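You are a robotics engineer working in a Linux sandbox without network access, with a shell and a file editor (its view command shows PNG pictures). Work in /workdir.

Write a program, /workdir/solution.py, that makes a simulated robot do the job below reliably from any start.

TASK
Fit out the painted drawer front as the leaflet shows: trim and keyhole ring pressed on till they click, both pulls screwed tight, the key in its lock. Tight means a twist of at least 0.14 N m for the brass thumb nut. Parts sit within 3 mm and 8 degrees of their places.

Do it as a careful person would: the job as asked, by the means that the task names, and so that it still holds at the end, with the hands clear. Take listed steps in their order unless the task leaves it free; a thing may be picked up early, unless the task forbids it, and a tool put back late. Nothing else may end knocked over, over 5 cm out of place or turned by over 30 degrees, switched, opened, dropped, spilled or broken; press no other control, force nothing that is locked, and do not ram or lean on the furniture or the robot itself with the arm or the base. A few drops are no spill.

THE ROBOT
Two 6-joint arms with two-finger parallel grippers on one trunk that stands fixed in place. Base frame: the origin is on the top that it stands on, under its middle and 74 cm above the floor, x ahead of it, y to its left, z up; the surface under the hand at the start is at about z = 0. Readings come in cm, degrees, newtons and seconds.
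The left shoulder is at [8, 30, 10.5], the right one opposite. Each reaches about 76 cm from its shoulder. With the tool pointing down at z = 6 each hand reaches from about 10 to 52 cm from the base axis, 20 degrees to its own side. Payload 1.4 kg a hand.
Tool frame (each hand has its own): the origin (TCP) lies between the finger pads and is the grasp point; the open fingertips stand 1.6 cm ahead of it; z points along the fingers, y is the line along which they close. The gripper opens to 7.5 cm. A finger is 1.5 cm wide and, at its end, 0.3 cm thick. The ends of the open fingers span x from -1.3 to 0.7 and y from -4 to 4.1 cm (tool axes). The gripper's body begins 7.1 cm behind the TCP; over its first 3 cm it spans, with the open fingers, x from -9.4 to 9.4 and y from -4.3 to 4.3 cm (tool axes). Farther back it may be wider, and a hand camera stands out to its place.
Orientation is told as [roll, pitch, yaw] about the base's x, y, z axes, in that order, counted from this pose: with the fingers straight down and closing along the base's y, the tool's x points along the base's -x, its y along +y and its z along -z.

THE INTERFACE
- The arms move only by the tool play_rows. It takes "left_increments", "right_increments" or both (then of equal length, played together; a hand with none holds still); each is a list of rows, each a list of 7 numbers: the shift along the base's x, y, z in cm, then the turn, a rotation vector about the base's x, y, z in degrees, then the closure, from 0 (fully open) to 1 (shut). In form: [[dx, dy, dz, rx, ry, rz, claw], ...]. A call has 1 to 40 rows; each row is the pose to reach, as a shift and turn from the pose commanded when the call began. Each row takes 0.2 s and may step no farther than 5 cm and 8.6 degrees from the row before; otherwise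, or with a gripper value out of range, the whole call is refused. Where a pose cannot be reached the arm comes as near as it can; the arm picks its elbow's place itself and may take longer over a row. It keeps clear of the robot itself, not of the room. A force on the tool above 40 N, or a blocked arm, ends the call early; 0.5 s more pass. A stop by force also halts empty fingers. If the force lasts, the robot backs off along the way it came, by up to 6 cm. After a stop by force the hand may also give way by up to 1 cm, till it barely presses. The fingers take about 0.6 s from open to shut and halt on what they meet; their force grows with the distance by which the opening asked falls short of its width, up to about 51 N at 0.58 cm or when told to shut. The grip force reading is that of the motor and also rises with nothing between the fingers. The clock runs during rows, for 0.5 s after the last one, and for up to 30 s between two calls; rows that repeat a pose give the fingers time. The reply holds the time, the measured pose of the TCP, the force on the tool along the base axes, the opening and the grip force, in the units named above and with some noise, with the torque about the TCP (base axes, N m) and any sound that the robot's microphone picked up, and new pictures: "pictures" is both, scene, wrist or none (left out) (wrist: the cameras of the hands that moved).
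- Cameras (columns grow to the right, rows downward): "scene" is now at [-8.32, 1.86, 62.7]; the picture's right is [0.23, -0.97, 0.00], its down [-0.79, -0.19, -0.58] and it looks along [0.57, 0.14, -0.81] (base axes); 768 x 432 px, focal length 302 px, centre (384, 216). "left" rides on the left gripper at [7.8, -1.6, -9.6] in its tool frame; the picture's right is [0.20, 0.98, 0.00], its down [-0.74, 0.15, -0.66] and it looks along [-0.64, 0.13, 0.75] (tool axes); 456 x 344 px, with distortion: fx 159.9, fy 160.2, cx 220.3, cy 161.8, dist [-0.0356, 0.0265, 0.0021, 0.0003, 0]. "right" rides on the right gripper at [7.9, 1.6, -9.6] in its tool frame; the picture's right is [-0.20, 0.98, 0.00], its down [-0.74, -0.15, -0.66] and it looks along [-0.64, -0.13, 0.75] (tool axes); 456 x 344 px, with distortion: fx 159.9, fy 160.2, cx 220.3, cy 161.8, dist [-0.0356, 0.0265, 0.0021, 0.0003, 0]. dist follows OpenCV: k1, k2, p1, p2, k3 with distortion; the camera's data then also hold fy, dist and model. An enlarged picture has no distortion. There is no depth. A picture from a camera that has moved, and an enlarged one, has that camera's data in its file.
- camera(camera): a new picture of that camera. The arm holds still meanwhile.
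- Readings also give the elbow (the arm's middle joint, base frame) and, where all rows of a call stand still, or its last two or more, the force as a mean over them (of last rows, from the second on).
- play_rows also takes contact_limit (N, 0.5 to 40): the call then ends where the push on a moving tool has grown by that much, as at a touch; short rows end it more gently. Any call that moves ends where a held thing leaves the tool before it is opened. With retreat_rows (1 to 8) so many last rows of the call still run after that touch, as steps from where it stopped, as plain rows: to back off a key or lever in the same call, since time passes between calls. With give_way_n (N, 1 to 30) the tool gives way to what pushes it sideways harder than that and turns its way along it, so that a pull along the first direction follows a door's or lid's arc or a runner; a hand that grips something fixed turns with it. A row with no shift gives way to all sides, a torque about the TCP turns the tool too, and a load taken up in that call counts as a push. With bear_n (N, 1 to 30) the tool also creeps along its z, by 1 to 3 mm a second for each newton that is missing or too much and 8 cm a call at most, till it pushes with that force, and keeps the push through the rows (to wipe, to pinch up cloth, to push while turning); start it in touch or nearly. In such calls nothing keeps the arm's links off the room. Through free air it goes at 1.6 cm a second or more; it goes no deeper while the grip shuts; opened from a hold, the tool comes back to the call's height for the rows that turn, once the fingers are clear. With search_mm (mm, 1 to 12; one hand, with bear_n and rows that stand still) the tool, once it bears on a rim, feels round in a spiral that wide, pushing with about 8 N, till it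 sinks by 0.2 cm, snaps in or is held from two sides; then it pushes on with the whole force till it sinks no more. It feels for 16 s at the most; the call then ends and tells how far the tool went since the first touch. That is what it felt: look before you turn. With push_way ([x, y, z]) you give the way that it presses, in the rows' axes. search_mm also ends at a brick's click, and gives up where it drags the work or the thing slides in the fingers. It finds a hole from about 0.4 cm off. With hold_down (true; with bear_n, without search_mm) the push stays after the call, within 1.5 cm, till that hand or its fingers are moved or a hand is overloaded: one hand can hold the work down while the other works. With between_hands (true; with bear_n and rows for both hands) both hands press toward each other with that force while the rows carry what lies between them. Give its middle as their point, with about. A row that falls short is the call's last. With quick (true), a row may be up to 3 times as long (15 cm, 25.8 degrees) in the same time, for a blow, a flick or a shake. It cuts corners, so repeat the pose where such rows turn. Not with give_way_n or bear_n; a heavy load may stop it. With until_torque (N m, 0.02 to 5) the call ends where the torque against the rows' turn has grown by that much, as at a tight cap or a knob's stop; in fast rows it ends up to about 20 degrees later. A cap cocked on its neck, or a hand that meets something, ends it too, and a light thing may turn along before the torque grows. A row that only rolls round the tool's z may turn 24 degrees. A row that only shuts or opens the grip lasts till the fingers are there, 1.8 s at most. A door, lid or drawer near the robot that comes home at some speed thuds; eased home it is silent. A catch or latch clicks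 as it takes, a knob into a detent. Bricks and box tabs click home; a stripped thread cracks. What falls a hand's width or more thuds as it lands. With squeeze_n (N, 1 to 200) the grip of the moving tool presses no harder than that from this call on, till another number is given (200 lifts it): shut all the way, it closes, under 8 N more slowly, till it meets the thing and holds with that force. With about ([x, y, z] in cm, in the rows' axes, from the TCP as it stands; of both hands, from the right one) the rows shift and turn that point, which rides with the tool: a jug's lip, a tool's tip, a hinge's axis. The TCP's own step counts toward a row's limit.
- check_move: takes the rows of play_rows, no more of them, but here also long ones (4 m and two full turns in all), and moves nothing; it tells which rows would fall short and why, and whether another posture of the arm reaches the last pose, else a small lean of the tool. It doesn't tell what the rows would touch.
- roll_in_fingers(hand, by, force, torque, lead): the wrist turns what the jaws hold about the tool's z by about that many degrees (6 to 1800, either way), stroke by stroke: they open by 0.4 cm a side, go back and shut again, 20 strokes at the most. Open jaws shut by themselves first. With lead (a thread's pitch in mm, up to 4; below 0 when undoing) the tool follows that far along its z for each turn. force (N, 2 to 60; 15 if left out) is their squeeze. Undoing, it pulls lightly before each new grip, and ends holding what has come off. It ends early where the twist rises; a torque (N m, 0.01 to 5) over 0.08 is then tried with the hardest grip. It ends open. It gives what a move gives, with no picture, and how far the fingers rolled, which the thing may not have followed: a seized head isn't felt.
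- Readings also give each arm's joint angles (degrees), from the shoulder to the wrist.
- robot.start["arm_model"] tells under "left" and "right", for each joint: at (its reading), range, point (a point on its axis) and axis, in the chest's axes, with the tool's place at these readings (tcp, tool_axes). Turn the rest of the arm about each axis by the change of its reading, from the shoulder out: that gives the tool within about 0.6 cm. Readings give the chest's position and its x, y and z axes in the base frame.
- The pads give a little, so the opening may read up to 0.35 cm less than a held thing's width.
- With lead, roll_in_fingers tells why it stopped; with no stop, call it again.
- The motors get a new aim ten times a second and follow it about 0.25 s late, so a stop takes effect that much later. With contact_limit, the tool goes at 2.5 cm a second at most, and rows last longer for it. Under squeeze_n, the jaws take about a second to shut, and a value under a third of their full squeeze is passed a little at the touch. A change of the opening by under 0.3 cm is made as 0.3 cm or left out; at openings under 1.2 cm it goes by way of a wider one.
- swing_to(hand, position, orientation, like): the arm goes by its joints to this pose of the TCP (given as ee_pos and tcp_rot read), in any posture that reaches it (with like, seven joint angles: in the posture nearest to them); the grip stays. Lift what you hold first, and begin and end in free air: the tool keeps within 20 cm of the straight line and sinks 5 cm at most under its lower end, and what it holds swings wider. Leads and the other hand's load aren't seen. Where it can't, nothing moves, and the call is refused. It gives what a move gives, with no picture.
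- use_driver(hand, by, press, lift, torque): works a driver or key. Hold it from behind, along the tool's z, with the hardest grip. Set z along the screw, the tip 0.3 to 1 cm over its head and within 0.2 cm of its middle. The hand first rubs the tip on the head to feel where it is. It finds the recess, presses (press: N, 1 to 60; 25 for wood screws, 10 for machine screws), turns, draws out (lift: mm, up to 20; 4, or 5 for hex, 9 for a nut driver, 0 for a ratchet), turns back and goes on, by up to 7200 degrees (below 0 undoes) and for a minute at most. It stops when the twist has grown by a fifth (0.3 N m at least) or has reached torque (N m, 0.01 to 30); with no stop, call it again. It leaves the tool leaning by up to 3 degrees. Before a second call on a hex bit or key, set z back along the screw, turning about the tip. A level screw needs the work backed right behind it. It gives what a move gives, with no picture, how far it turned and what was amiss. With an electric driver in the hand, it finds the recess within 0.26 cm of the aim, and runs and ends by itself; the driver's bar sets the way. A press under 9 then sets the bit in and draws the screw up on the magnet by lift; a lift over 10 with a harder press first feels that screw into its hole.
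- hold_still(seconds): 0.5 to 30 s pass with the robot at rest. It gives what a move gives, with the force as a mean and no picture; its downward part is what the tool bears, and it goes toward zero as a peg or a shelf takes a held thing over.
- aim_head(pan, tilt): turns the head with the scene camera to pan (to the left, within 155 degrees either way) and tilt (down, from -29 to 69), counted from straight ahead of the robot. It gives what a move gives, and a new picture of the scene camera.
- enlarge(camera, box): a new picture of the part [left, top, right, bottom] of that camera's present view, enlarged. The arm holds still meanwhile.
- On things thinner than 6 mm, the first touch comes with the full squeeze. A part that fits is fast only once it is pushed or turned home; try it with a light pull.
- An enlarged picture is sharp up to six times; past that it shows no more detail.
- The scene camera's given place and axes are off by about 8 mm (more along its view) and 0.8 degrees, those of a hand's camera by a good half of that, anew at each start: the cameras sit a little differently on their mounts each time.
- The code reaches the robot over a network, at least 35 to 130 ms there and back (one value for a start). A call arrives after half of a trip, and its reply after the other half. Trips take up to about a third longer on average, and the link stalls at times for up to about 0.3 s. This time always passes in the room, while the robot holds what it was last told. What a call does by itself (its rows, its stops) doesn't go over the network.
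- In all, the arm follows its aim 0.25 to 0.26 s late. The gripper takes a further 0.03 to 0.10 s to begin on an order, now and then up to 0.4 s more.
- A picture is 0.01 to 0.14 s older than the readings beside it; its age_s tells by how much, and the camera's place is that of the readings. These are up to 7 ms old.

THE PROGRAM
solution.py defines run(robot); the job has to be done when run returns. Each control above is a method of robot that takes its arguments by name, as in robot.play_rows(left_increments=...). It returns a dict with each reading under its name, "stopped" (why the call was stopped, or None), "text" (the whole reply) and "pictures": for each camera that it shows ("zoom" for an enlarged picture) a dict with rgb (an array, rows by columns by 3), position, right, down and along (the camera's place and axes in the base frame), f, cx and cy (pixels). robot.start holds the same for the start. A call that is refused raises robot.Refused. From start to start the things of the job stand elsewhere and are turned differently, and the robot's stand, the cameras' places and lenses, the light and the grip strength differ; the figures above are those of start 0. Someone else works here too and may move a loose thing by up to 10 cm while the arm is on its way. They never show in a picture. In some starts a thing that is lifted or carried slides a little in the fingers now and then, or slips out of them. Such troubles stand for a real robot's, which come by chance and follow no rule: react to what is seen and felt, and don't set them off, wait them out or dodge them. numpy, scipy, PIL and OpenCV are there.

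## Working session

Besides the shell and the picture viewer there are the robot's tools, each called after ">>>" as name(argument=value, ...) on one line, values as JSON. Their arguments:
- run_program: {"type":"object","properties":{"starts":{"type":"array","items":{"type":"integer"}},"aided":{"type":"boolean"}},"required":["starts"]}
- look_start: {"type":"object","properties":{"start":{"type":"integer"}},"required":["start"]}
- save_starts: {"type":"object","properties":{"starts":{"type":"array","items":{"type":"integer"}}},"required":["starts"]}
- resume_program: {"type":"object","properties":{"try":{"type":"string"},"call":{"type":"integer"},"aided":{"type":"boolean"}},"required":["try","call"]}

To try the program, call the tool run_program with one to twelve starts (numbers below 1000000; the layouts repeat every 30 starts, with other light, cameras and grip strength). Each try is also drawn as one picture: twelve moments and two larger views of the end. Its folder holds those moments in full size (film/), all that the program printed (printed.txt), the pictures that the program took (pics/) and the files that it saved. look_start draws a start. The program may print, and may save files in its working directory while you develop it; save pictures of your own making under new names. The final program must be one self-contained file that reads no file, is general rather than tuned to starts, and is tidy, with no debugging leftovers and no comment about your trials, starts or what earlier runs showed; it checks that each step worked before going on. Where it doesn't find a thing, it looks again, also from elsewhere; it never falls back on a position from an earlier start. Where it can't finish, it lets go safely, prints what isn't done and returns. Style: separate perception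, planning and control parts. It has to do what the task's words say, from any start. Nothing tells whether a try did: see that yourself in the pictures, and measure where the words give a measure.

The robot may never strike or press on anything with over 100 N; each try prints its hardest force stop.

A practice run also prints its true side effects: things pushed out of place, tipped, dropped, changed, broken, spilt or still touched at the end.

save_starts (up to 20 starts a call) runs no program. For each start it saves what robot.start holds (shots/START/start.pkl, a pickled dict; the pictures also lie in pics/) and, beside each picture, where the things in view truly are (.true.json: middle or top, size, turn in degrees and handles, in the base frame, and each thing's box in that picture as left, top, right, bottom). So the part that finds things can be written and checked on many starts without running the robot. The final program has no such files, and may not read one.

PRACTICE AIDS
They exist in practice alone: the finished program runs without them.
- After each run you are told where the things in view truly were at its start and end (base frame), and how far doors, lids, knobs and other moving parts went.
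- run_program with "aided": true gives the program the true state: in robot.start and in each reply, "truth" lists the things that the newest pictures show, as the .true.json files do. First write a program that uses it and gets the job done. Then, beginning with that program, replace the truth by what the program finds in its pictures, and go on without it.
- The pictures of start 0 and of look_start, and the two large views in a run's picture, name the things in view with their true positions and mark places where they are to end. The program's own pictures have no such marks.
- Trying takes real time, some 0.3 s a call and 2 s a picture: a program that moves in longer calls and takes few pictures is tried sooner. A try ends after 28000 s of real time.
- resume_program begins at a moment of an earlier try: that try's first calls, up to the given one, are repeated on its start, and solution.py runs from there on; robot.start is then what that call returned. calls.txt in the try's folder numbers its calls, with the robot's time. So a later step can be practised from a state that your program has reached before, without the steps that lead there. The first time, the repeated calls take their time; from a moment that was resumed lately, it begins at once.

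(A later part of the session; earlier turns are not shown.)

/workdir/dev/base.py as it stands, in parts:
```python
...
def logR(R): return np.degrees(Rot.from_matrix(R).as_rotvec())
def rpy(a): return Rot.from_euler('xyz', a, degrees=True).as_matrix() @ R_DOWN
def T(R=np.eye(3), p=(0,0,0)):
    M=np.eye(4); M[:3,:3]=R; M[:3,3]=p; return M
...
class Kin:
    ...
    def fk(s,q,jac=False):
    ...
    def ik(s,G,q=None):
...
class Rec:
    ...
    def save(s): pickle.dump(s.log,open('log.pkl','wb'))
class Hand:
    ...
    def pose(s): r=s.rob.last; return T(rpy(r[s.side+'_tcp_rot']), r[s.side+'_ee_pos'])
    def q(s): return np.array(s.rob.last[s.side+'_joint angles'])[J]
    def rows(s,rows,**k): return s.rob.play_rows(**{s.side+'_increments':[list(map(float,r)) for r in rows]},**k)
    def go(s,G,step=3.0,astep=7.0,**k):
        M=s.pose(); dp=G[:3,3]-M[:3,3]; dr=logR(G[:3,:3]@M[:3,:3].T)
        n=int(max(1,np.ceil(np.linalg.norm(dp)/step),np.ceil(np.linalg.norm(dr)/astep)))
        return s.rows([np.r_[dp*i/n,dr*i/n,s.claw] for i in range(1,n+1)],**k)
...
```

View /workdir/pics/w.png

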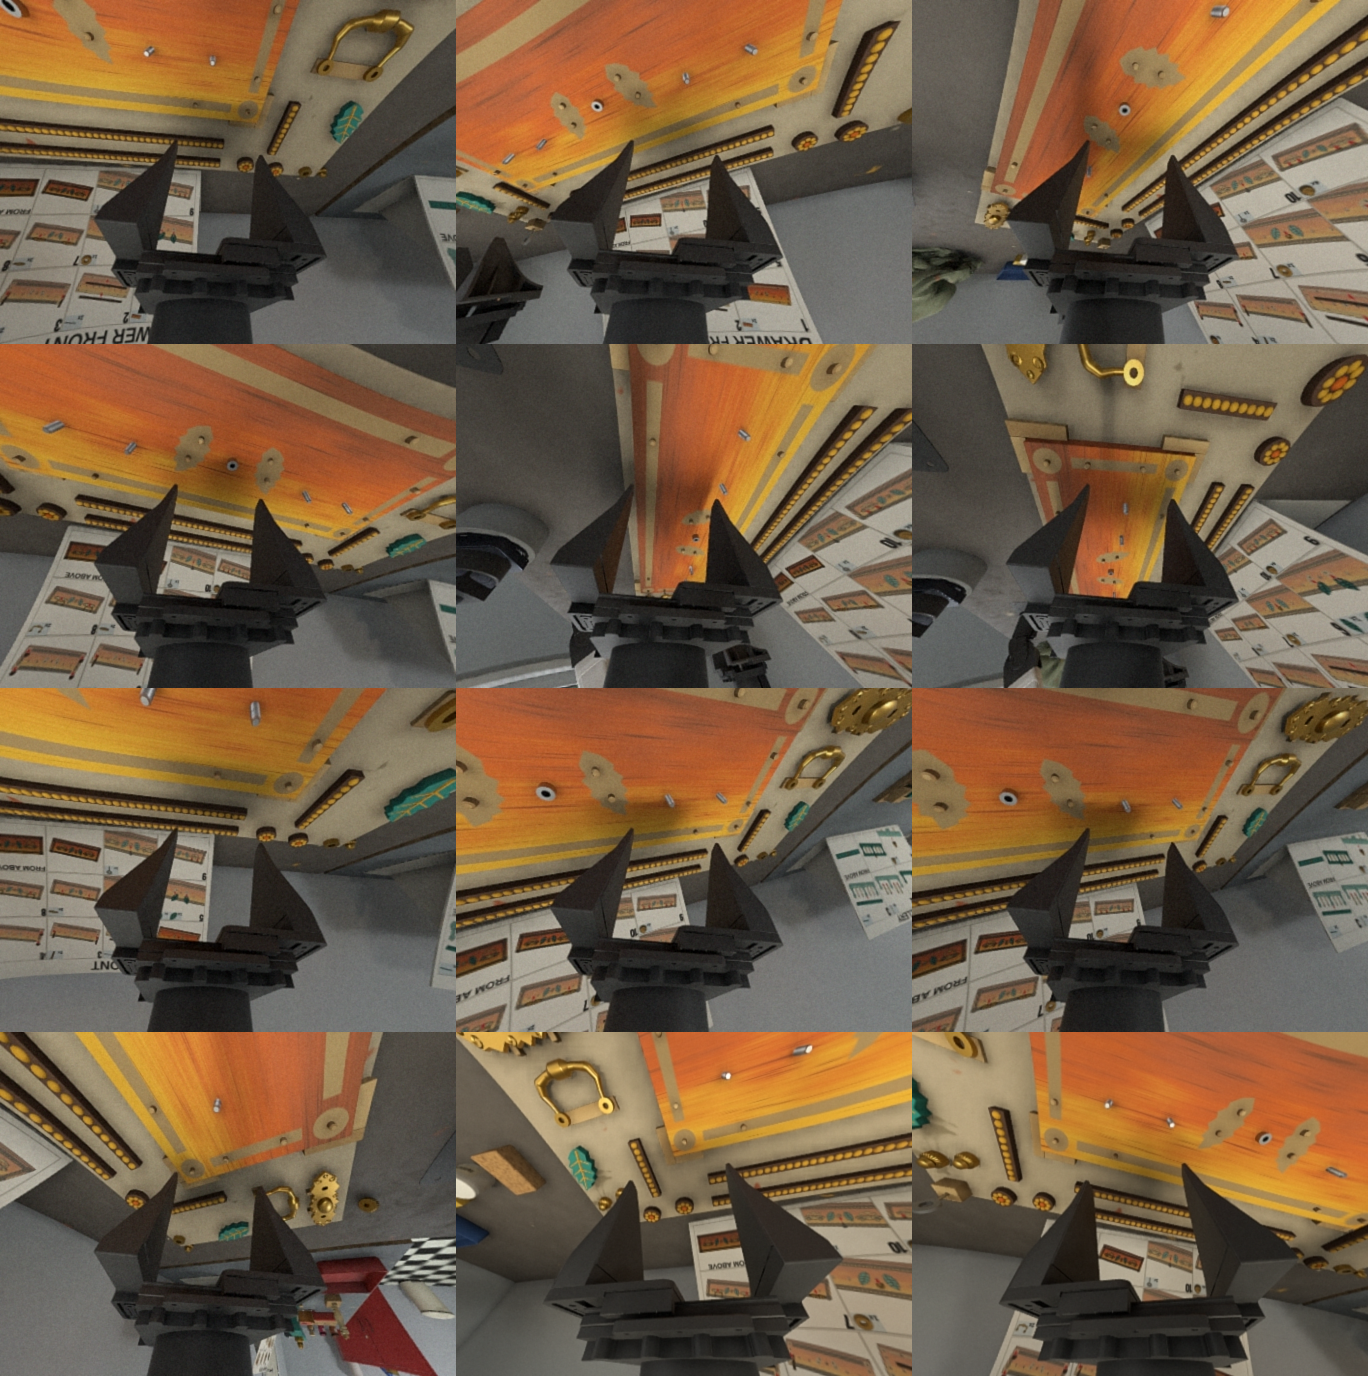

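```bash
cd /workdir; cat > solution.py <<'EOF'
import sys,os
sys.path.insert(0,'/workdir/dev')
from base import *
np.set_printoptions(precision=2,suppress=True,linewidth=150)
def proj(p,X):
    d=np.array(X)-p['position']; z=d@p['along']
    return np.array([p['cx']+p['f']*(d@p['right'])/z, p['cy']+p['f']*(d@p['down'])/z])
def goq(h,q1):
    q0=h.q(); M=h.pose(); M0=h.kin.fk(q0)
    n=int(np.ceil(np.abs(np.array(q1)-q0).max()/3.5))
    for a in range(0,n,20):
        Ma=h.kin.fk(q0+(q1-q0)*a/n); rows=[]
        for i in range(a+1,min(n,a+20)+1):
            G=h.kin.fk(q0+(q1-q0)*i/n); rows.append(np.r_[G[:3,3]-Ma[:3,3],logR(G[:3,:3]@Ma[:3,:3].T),h.claw])
        r=h.rows(rows)
    return r
def run(robot):
    rob=Rec(robot)
    try:
        L=Hand(rob,'left'); R=Hand(rob,'right')
        for h in (L,R):
            goq(h,np.array([0,10,70,70,90,0.]))
            goq(h,np.array([-75,-30,110,70,90,0.]))
        r=rob.aim_head(pan=0,tilt=57)
        p=r['pictures']['scene']
        w=128;hh=72
        a=np.array([proj(p,(x,y,2)) for x in (17,53) for y in (-42,48)])
        x0,y0=np.floor(a.min(0)); x1,y1=a.max(0)
        for y in np.arange(y0,y1,hh):
            for x in np.arange(x0,x1,w):
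                rob.enlarge(camera='scene',box=[int(x),int(y),int(x+w),int(y+hh)])
    finally: rob.save()
EOF
```

```text
(no output)
```

>>> run_program(starts=[12])

```text
start 12: the program ran to its end; ended at 16 s after 15 calls; force stops 0; side effects: none; picture: runs/006_start12/film.png
truly, at the start (base frame, cm): brass back plate middle [22.0, 36.5, 2.9], turned -90.0 degrees; brass bail pull middle [28.1, 35.5, 2.2], turned -90.0 degrees; brass back plate middle [22.0, -32.5, 2.9], turned -90.0 degrees; brass bail pull middle [28.1, -31.5, 2.2], turned -90.0 degrees; drawer key middle [49.5, -36.5, 4.3], turned -90.0 degrees; long moulding middle [43.8, 2.0, 2.1], turned -90.0 degrees; short moulding middle [40.0, 31.0, 2.1], turned -90.0 degrees; left carved leaf middle [37.3, 40.5, 2.0], turned -90.0 degrees; corner rosette middle [48.5, 27.0, 2.1], turned -90.0 degrees; corner rosette middle [49.3, 33.5, 2.1], turned -90.0 degrees; brass thumb nut middle [31.0, 49.4, 1.0], turned -166.0 degrees; brass thumb nut middle [44.5, 41.0, 2.6], turned 90.0 degrees; long moulding middle [48.6, 2.0, 2.1], turned -90.0 degrees; short moulding middle [17.0, -27.4, 0.7], turned 177.0 degrees; right carved leaf middle [37.3, -36.5, 2.0], turned -90.0 degrees; corner rosette middle [44.1, -25.7, 2.1], turned 102.0 degrees
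truly, at the end (base frame, cm): brass bail pull middle [28.1, 35.5, 2.2], turned -90.0 degrees; brass back plate middle [22.0, -32.5, 2.9], turned -90.0 degrees; brass bail pull middle [28.1, -31.5, 2.2], turned -90.0 degrees; drawer key middle [49.5, -36.5, 4.3], turned -90.0 degrees; long moulding middle [43.8, 2.0, 2.1], turned -90.0 degrees; short moulding middle [40.0, 31.0, 2.1], turned -90.0 degrees; left carved leaf middle [37.3, 40.5, 2.0], turned -90.0 degrees; corner rosette middle [48.5, 27.0, 2.1], turned -90.0 degrees; corner rosette middle [49.3, 33.5, 2.1], turned -90.0 degrees; brass thumb nut middle [31.0, 49.4, 1.0], turned -166.0 degrees; brass thumb nut middle [44.5, 41.0, 2.6], turned 90.0 degrees; long moulding middle [48.6, 2.0, 2.1], turned -90.0 degrees; short moulding middle [17.0, -27.4, 0.7], turned 177.0 degrees; right carved leaf middle [37.3, -36.5, 2.0], turned -90.0 degrees; corner rosette middle [44.1, -25.7, 2.1], turned 102.0 degrees; corner rosette middle [49.3, -29.5, 2.1], turned -90.0 degrees
```

```bash
cd /workdir; cat > dev/stitch.py <<'EOF'
import pickle,sys,numpy as np,cv2
def load(run): return pickle.load(open(f'/workdir/runs/{run}/log.pkl','rb'))
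def stitch(Z):
    f=Z[0]['f']; cx=max(z['cx'] for z in Z); cy=max(z['cy'] for z in Z)
    W=int(max(cx-z['cx']+z['rgb'].shape[1] for z in Z)+.5); H=int(max(cy-z['cy']+z['rgb'].shape[0] for z in Z)+.5)
    im=np.zeros((H,W,3),np.uint8)
    for z in Z:
        x=int(round(cx-z['cx']));y=int(round(cy-z['cy'])); h,w=z['rgb'].shape[:2]; im[y:y+h,x:x+w]=z['rgb']
    return dict(Z[0],rgb=im,cx=cx,cy=cy)
EOF
python3 - <<'EOF'
import sys; sys.path.insert(0,'dev')
from stitch import *
L=load('006_start12')
Z=[o['pictures']['zoom'] for n,k,o in L if n=='enlarge']
for z,(n,k,o) in zip(Z,[l for l in L if l[0]=='enlarge']): print(k['box'],z['f'],z['cx'],z['cy'],z['position'],z['along'],round(o['_wall'],2))
S=stitch(Z); print(S['rgb'].shape)
pickle.dump(S,open('pics/big12.pkl','wb'))
cv2.imwrite('pics/big.png',cv2.resize(S['rgb'][...,::-1],None,fx=.6,fy=.6,interpolation=cv2.INTER_AREA))
EOF
```

```text
[119, 137, 247, 209] 2131.3 1590.0 474.0 [-8.42 -0.   62.34] [ 5.451e-01 -4.000e-04 -8.383e-01] 0.42
[247, 137, 375, 209] 2131.3 822.0 474.0 [-8.42 -0.   62.34] [ 5.451e-01 -4.000e-04 -8.383e-01] 0.4
[375, 137, 503, 209] 2131.3 54.0 474.0 [-8.42 -0.   62.34] [ 5.451e-01 -4.000e-04 -8.383e-01] 0.38
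[503, 137, 631, 209] 2131.3 -714.0 474.0 [-8.42 -0.   62.34] [ 5.451e-01 -4.000e-04 -8.383e-01] 0.39
[119, 209, 247, 281] 2131.3 1590.0 42.0 [-8.42 -0.   62.34] [ 5.451e-01 -4.000e-04 -8.383e-01] 0.39
[247, 209, 375, 281] 2131.3 822.0 42.0 [-8.42 -0.   62.34] [ 5.451e-01 -4.000e-04 -8.383e-01] 0.39
[375, 209, 503, 281] 2131.3 54.0 42.0 [-8.42 -0.   62.34] [ 5.451e-01 -4.000e-04 -8.383e-01] 0.38
[503, 209, 631, 281] 2131.3 -714.0 42.0 [-8.42 -0.   62.34] [ 5.451e-01 -4.000e-04 -8.383e-01] 0.4
(864, 3072, 3)
```

View /workdir/pics/big.png

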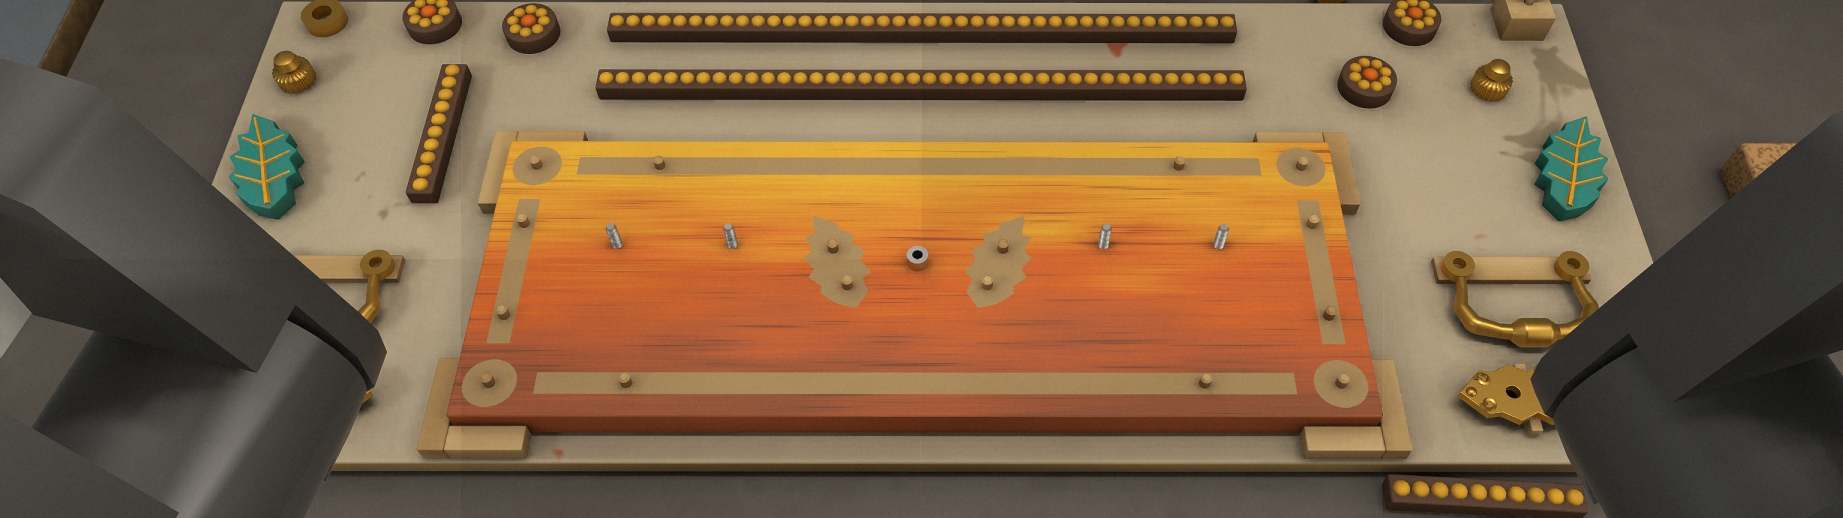

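```bash
cd /workdir; cat >> dev/base.py <<'EOF'
def proj(p,X):
    d=np.array(X)-p['position']; z=d@p['along']
    return np.stack([p['cx']+p['f']*(d@p['right'])/z, p['cy']+p['f']*(d@p['down'])/z],-1)
def camT(p): return T(Rot.from_matrix(np.array([p['right'],p['down'],p['along']]).T).as_matrix(),p['position'])
def goq(h,q1):
    q0=h.q(); q1=np.array(q1,float)
    n=max(1,int(np.ceil(np.abs(q1-q0).max()/3.5)))
    for a in range(0,n,20):
        Ma=h.kin.fk(q0+(q1-q0)*a/n); rows=[]
        for i in range(a+1,min(n,a+20)+1):
            G=h.kin.fk(q0+(q1-q0)*i/n); rows.append(np.r_[G[:3,3]-Ma[:3,3],logR(G[:3,:3]@Ma[:3,:3].T),h.claw])
        r=h.rows(rows)
    return r
EOF
cat > solution.py <<'EOF'
import sys,os
sys.path.insert(0,'/workdir/dev')
from base import *
np.set_printoptions(precision=2,suppress=True,linewidth=150)
def run(robot):
    rob=Rec(robot)
    try:
        L=Hand(rob,'left'); R=Hand(rob,'right')
        def shoot(h,p,a,targets):
            G=T(rpy(a),p); q,ok=h.kin.ik(G)
            print(p,a,q,ok)
            if not ok: return
            h.go(G); r=h.go(G,pictures='wrist'); pic=r['pictures'][h.side]
            rob.enlarge(camera=h.side,box=[0,0,456,344])
            for X,size in targets:
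                u=proj(pic,X); z=(np.array(X)-pic['position'])@pic['along']; w=max(76,pic['f']*size/z); hh=w*344/456
                b=[u[0]-w/2,u[1]-hh/2,u[0]+w/2,u[1]+hh/2]
                try:
                    o=rob.enlarge(camera=h.side,box=[int(v) for v in b]); o['target']=X
                except robot.Refused as e: print('refused',b,e)
        plate=((22,36.5,3),16); bail=((28.1,35.5,2.2),13); leaf=((37.3,40.5,2.2),11); sh=((40,31,2.2),15); ros=((48.5,27,2.2),7); ring=((49.3,40,2),6); nut=((44.5,41,2.6),6)
        shoot(L,(28,36,9),(0,0,0),[plate,bail,leaf])
        shoot(L,(33,36,9),(0,0,0),[bail,leaf,sh])
        shoot(L,(43,38,8),(0,0,0),[leaf,nut,ring,ros,sh])
        shoot(L,(46,33,8),(0,0,-80),[leaf,nut,ring,sh])
        shoot(L,(27,30,8),(0,0,-80),[plate,bail])
        shoot(L,(25,40,8),(0,0,90),[plate,bail])
        shoot(L,(33,8,8),(0,0,0),[((31,2,3.5),5),((31,6.5,3.2),10),((32,12.5,4),5)])
        shoot(L,(27,20,8),(0,0,0),[((23,24.4,3.2),6),((28,24.4,3.2),6)])
        shoot(L,(30,24,16),(0,0,0),[])
        key=((49.5,-36.5,4.3),10)
        shoot(R,(44,-36,12),(0,-20,0),[key,((37.3,-36.5,2.2),11)])
        shoot(R,(46,-33,12),(0,0,-80),[key,((37.3,-36.5,2.2),11)])
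        shoot(R,(43,-36,10),(0,0,0),[key,((37.3,-36.5,2.2),11)])
        # the two hands see each other
        shoot(L,(28,16,14),(0,0,0),[])
        shoot(R,(28,-12,14),(0,0,90),[((28,16,24),40)])
        shoot(L,(28,16,14),(0,0,-90),[((28,-12,24),40)])
    finally: rob.save()
EOF
cat > dev/ortho.py <<'EOF'
import numpy as np,cv2
from base import *
def ortho(p,x0,x1,y0,y1,z,res,grid=True):
    xs=x1-(np.arange(int((x1-x0)/res))+.5)*res; ys=y1-(np.arange(int((y1-y0)/res))+.5)*res
    Y,X=np.meshgrid(ys,xs); u=proj(p,np.stack([X,Y,np.full_like(X,z)],-1))-.5
    im=cv2.remap(p['rgb'],u[...,0].astype('f4'),u[...,1].astype('f4'),cv2.INTER_CUBIC)
    if grid:
        for x in range(int(np.ceil(x0)),int(x1)+1):
            r=int((x1-x)/res); cv2.putText(im,str(x),(0,r),0,.4,(255,255,255))
            for y in range(int(np.ceil(y0)),int(y1)+1):
                c=int((y1-y)/res); cv2.drawMarker(im,(c,r),(0,255,255),cv2.MARKER_CROSS,4)
        for y in range(int(np.ceil(y0)),int(y1)+1): cv2.putText(im,str(y),(int((y1-y)/res),12),0,.4,(255,255,255))
    return im
EOF
python3 - <<'EOF'
import sys; sys.path.insert(0,'dev')
from ortho import *
S=pickle.load(open('pics/big12.pkl','rb'))
cv2.imwrite('pics/o.png',ortho(S,18,53,0,46,3.2,1/32)[...,::-1])
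EOF
```

```text
(no output)
```

View /workdir/pics/o.png

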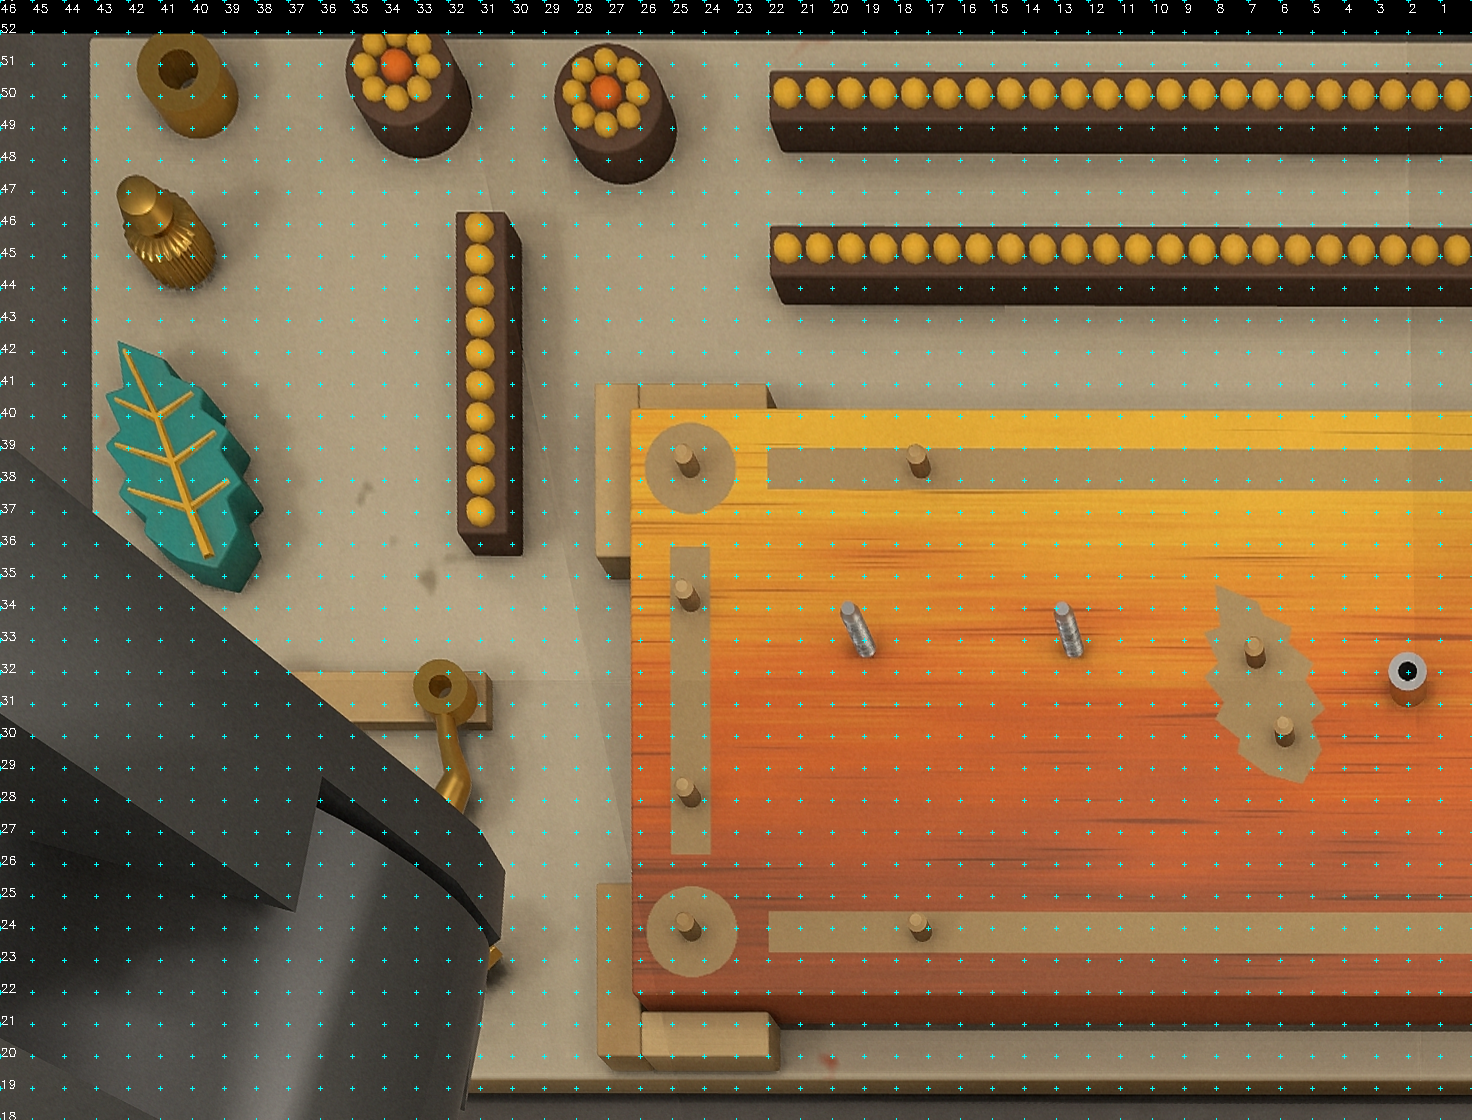

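>>> run_program(starts=[12], aided=true)

```text
start 12: the program ran to its end; ended at 51 s after 77 calls; force stops 0; side effects: none; picture: runs/007_start12/film.png
truly, at the start (base frame, cm): brass back plate middle [22.0, 36.5, 2.9], turned -90.0 degrees; brass bail pull middle [28.1, 35.5, 2.2], turned -90.0 degrees; brass back plate middle [22.0, -32.5, 2.9], turned -90.0 degrees; brass bail pull middle [28.1, -31.5, 2.2], turned -90.0 degrees; drawer key middle [49.5, -36.5, 4.3], turned -90.0 degrees; long moulding middle [43.8, 2.0, 2.1], turned -90.0 degrees; short moulding middle [40.0, 31.0, 2.1], turned -90.0 degrees; left carved leaf middle [37.3, 40.5, 2.0], turned -90.0 degrees; corner rosette middle [48.5, 27.0, 2.1], turned -90.0 degrees; corner rosette middle [49.3, 33.5, 2.1], turned -90.0 degrees; brass thumb nut middle [31.0, 49.4, 1.0], turned -166.0 degrees; brass thumb nut middle [44.5, 41.0, 2.6], turned 90.0 degrees; long moulding middle [48.6, 2.0, 2.1], turned -90.0 degrees; short moulding middle [17.0, -27.4, 0.7], turned 177.0 degrees; right carved leaf middle [37.3, -36.5, 2.0], turned -90.0 degrees; corner rosette middle [44.1, -25.7, 2.1], turned 102.0 degrees
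truly, at the end (base frame, cm): brass back plate middle [22.0, 36.5, 2.9], turned -90.0 degrees; brass bail pull middle [28.1, 35.5, 2.2], turned -90.0 degrees; brass back plate middle [22.0, -32.5, 2.9], turned -90.0 degrees; brass bail pull middle [28.1, -31.5, 2.2], turned -90.0 degrees; drawer key middle [49.5, -36.5, 4.3], turned -90.0 degrees; long moulding middle [43.8, 2.0, 2.1], turned -90.0 degrees; short moulding middle [40.0, 31.0, 2.1], turned -90.0 degrees; left carved leaf middle [37.3, 40.5, 2.0], turned -90.0 degrees; corner rosette middle [48.5, 27.0, 2.1], turned -90.0 degrees; corner rosette middle [49.3, 33.5, 2.1], turned -90.0 degrees; brass thumb nut middle [31.0, 49.4, 1.0], turned -166.0 degrees; brass thumb nut middle [44.5, 41.0, 2.6], turned 90.0 degrees; long moulding middle [48.6, 2.0, 2.1], turned -90.0 degrees; short moulding middle [17.0, -27.4, 0.7], turned 177.0 degrees; right carved leaf middle [37.3, -36.5, 2.0], turned -90.0 degrees; corner rosette middle [44.1, -25.7, 2.1], turned 102.0 degrees
(28, 36, 9) (0, 0, 0) [-12.82   0.29 112.31  67.4   90.   -12.82] True
refused [np.float64(143.8883423812278), np.float64(-13.980772022517158), np.float64(336.24444296578463), np.float64(131.12997052372748)] -13 is not a number from 0 to 344
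(33, 36, 9) (0, 0, 0) [-10.83  10.83 100.7   68.47  90.   -10.83] True
(43, 38, 8) (0, 0, 0) [-10.94  34.43  69.9   75.66  90.   -10.94] True
(46, 33, 8) (0, 0, -80) [  1.88  30.93  75.38  73.68  90.   -78.12] True
refused [np.float64(51.24654097772725), np.float64(-88.37546983926173), np.float64(221.82503375396232), np.float64(40.30655102702089)] -88 is not a number from 0 to 344
refused [np.float64(199.03060679272969), np.float64(-10.105031152412842), np.float64(282.59532398181955), np.float64(52.93501865690059)] -10 is not a number from 0 to 344
(27, 30, 8) (0, 0, -80) [ 11.28 -10.15 124.1   66.05  90.   -68.72] True
refused [np.float64(72.89160238269329), np.float64(-61.46279399891213), np.float64(301.578671873743), np.float64(111.0555215820552)] -61 is not a number from 0 to 344
(25, 40, 8) (0, 0, 90) [-37.2   -6.44 120.96  65.48  90.    52.8 ] True
(33, 8, 8) (0, 0, 0) [35.03 25.13 84.04 70.83 90.   35.03] True
(27, 20, 8) (0, 0, 0) [ 21.49   1.15 113.74  65.1   90.    21.5 ] True
(30, 24, 16) (0, 0, 0) [11.93  4.33 92.15 83.52 90.   11.93] True
(44, -36, 12) (0, -20, 0) [-9.36 15.82 87.52 56.91 86.82 -8.8 ] True
refused [np.float64(109.9315050894782), np.float64(-57.75154528077454), np.float64(261.2288091519859), np.float64(56.385017433047075)] -57 is not a number from 0 to 344
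(46, -33, 12) (0, 0, -80) [-10.21  33.06  62.97  83.97  90.    69.8 ] True
(43, -36, 10) (0, 0, 0) [-8.26 33.68 66.56 79.76 90.   -8.25] True
(28, 16, 14) (0, 0, 0) [27.94  5.81 95.09 79.1  90.   27.95] True
(28, -12, 14) (0, 0, 90) [ 45.54   9.17  91.28  79.55  90.   -44.45] True
refused [np.float64(122.4250334874518), np.float64(242.1109122021383), np.float64(398.5354356878393), np.float64(450.40472438839555)] 450 is not a number from 0 to 344
(28, 16, 14) (0, 0, -90) [ 39.94   3.2   97.92  78.88  90.   -50.06] True
refused [np.float64(40.135128825328025), np.float64(244.70693345729745), np.float64(317.42918108901387), np.float64(453.89367463867444)] 453 is not a number from 0 to 344
```

```bash
cd /workdir; cat > dev/mont.py <<'EOF'
import numpy as np,cv2
def mont(ims,path,cols=3,labels=None,scale=1):
    ims=[cv2.resize(i,None,fx=scale,fy=scale,interpolation=cv2.INTER_AREA if scale<1 else cv2.INTER_CUBIC) if scale!=1 else i for i in ims]
    h=max(i.shape[0] for i in ims); w=max(i.shape[1] for i in ims); rows=-(-len(ims)//cols)
    W=np.zeros((h*rows,w*cols,3),np.uint8)
    for k,i in enumerate(ims):
        i=np.ascontiguousarray(i).copy()
        if labels is not None: cv2.putText(i,str(labels[k]),(3,14),0,.5,(255,255,255),1)
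        W[k//cols*h:k//cols*h+i.shape[0],k%cols*w:k%cols*w+i.shape[1]]=i
    cv2.imwrite(path,W[...,::-1])
EOF
python3 - <<'EOF'
import sys; sys.path.insert(0,'dev')
from stitch import *; from mont import *
L=load('007_start12')
I=[(i,o) for i,(n,k,o) in enumerate(L) if 'target' in o]
print([(i,o['target'],round(o['pictures']['zoom']['f'])) for i,o in I])
I=I[:16]
mont([o['pictures']['zoom']['rgb'] for i,o in I],'pics/w.png',4,[i for i,o in I])
I=[(i,o) for i,(n,k,o) in enumerate(L) if 'target' in o][16:]
I+= [(i,o) for i,(n,k,o) in enumerate(L) if n=='enlarge'][-2:]
mont([o['pictures']['zoom']['rgb'] for i,o in I],'pics/w2.png',4,[i for i,o in I])
print(L[3][2]['pictures']['zoom']['f'],L[3][2]['pictures']['zoom']['cx'],L[3][2]['pictures']['zoom']['cy'],L[3][2]['pictures']['zoom']['rgb'].shape, L[3][2]['text'])
EOF
```

```text
[(4, (28.1, 35.5, 2.2), 615), (5, (37.3, 40.5, 2.2), 956), (9, (28.1, 35.5, 2.2), 495), (10, (37.3, 40.5, 2.2), 852), (11, (40, 31, 2.2), 643), (15, (37.3, 40.5, 2.2), 554), (16, (44.5, 41, 2.6), 953), (17, (49.3, 40, 2), 956), (18, (48.5, 27, 2.2), 941), (19, (40, 31, 2.2), 420), (23, (49.3, 40, 2), 933), (24, (40, 31, 2.2), 503), (28, (28.1, 35.5, 2.2), 479), (32, (22, 36.5, 3), 404), (33, (28.1, 35.5, 2.2), 467), (37, (31, 2, 3.5), 942), (38, (31, 6.5, 3.2), 653), (39, (32, 12.5, 4), 947), (43, (23, 24.4, 3.2), 944), (44, (28, 24.4, 3.2), 948), (51, (49.5, -36.5, 4.3), 952), (55, (49.5, -36.5, 4.3), 940), (56, (37.3, -36.5, 2.2), 919), (60, (49.5, -36.5, 4.3), 958), (61, (37.3, -36.5, 2.2), 604)]
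160.8 222.1 164.7 (347, 456, 3) 1.01 times; it has an f, cx and cy of its own
```

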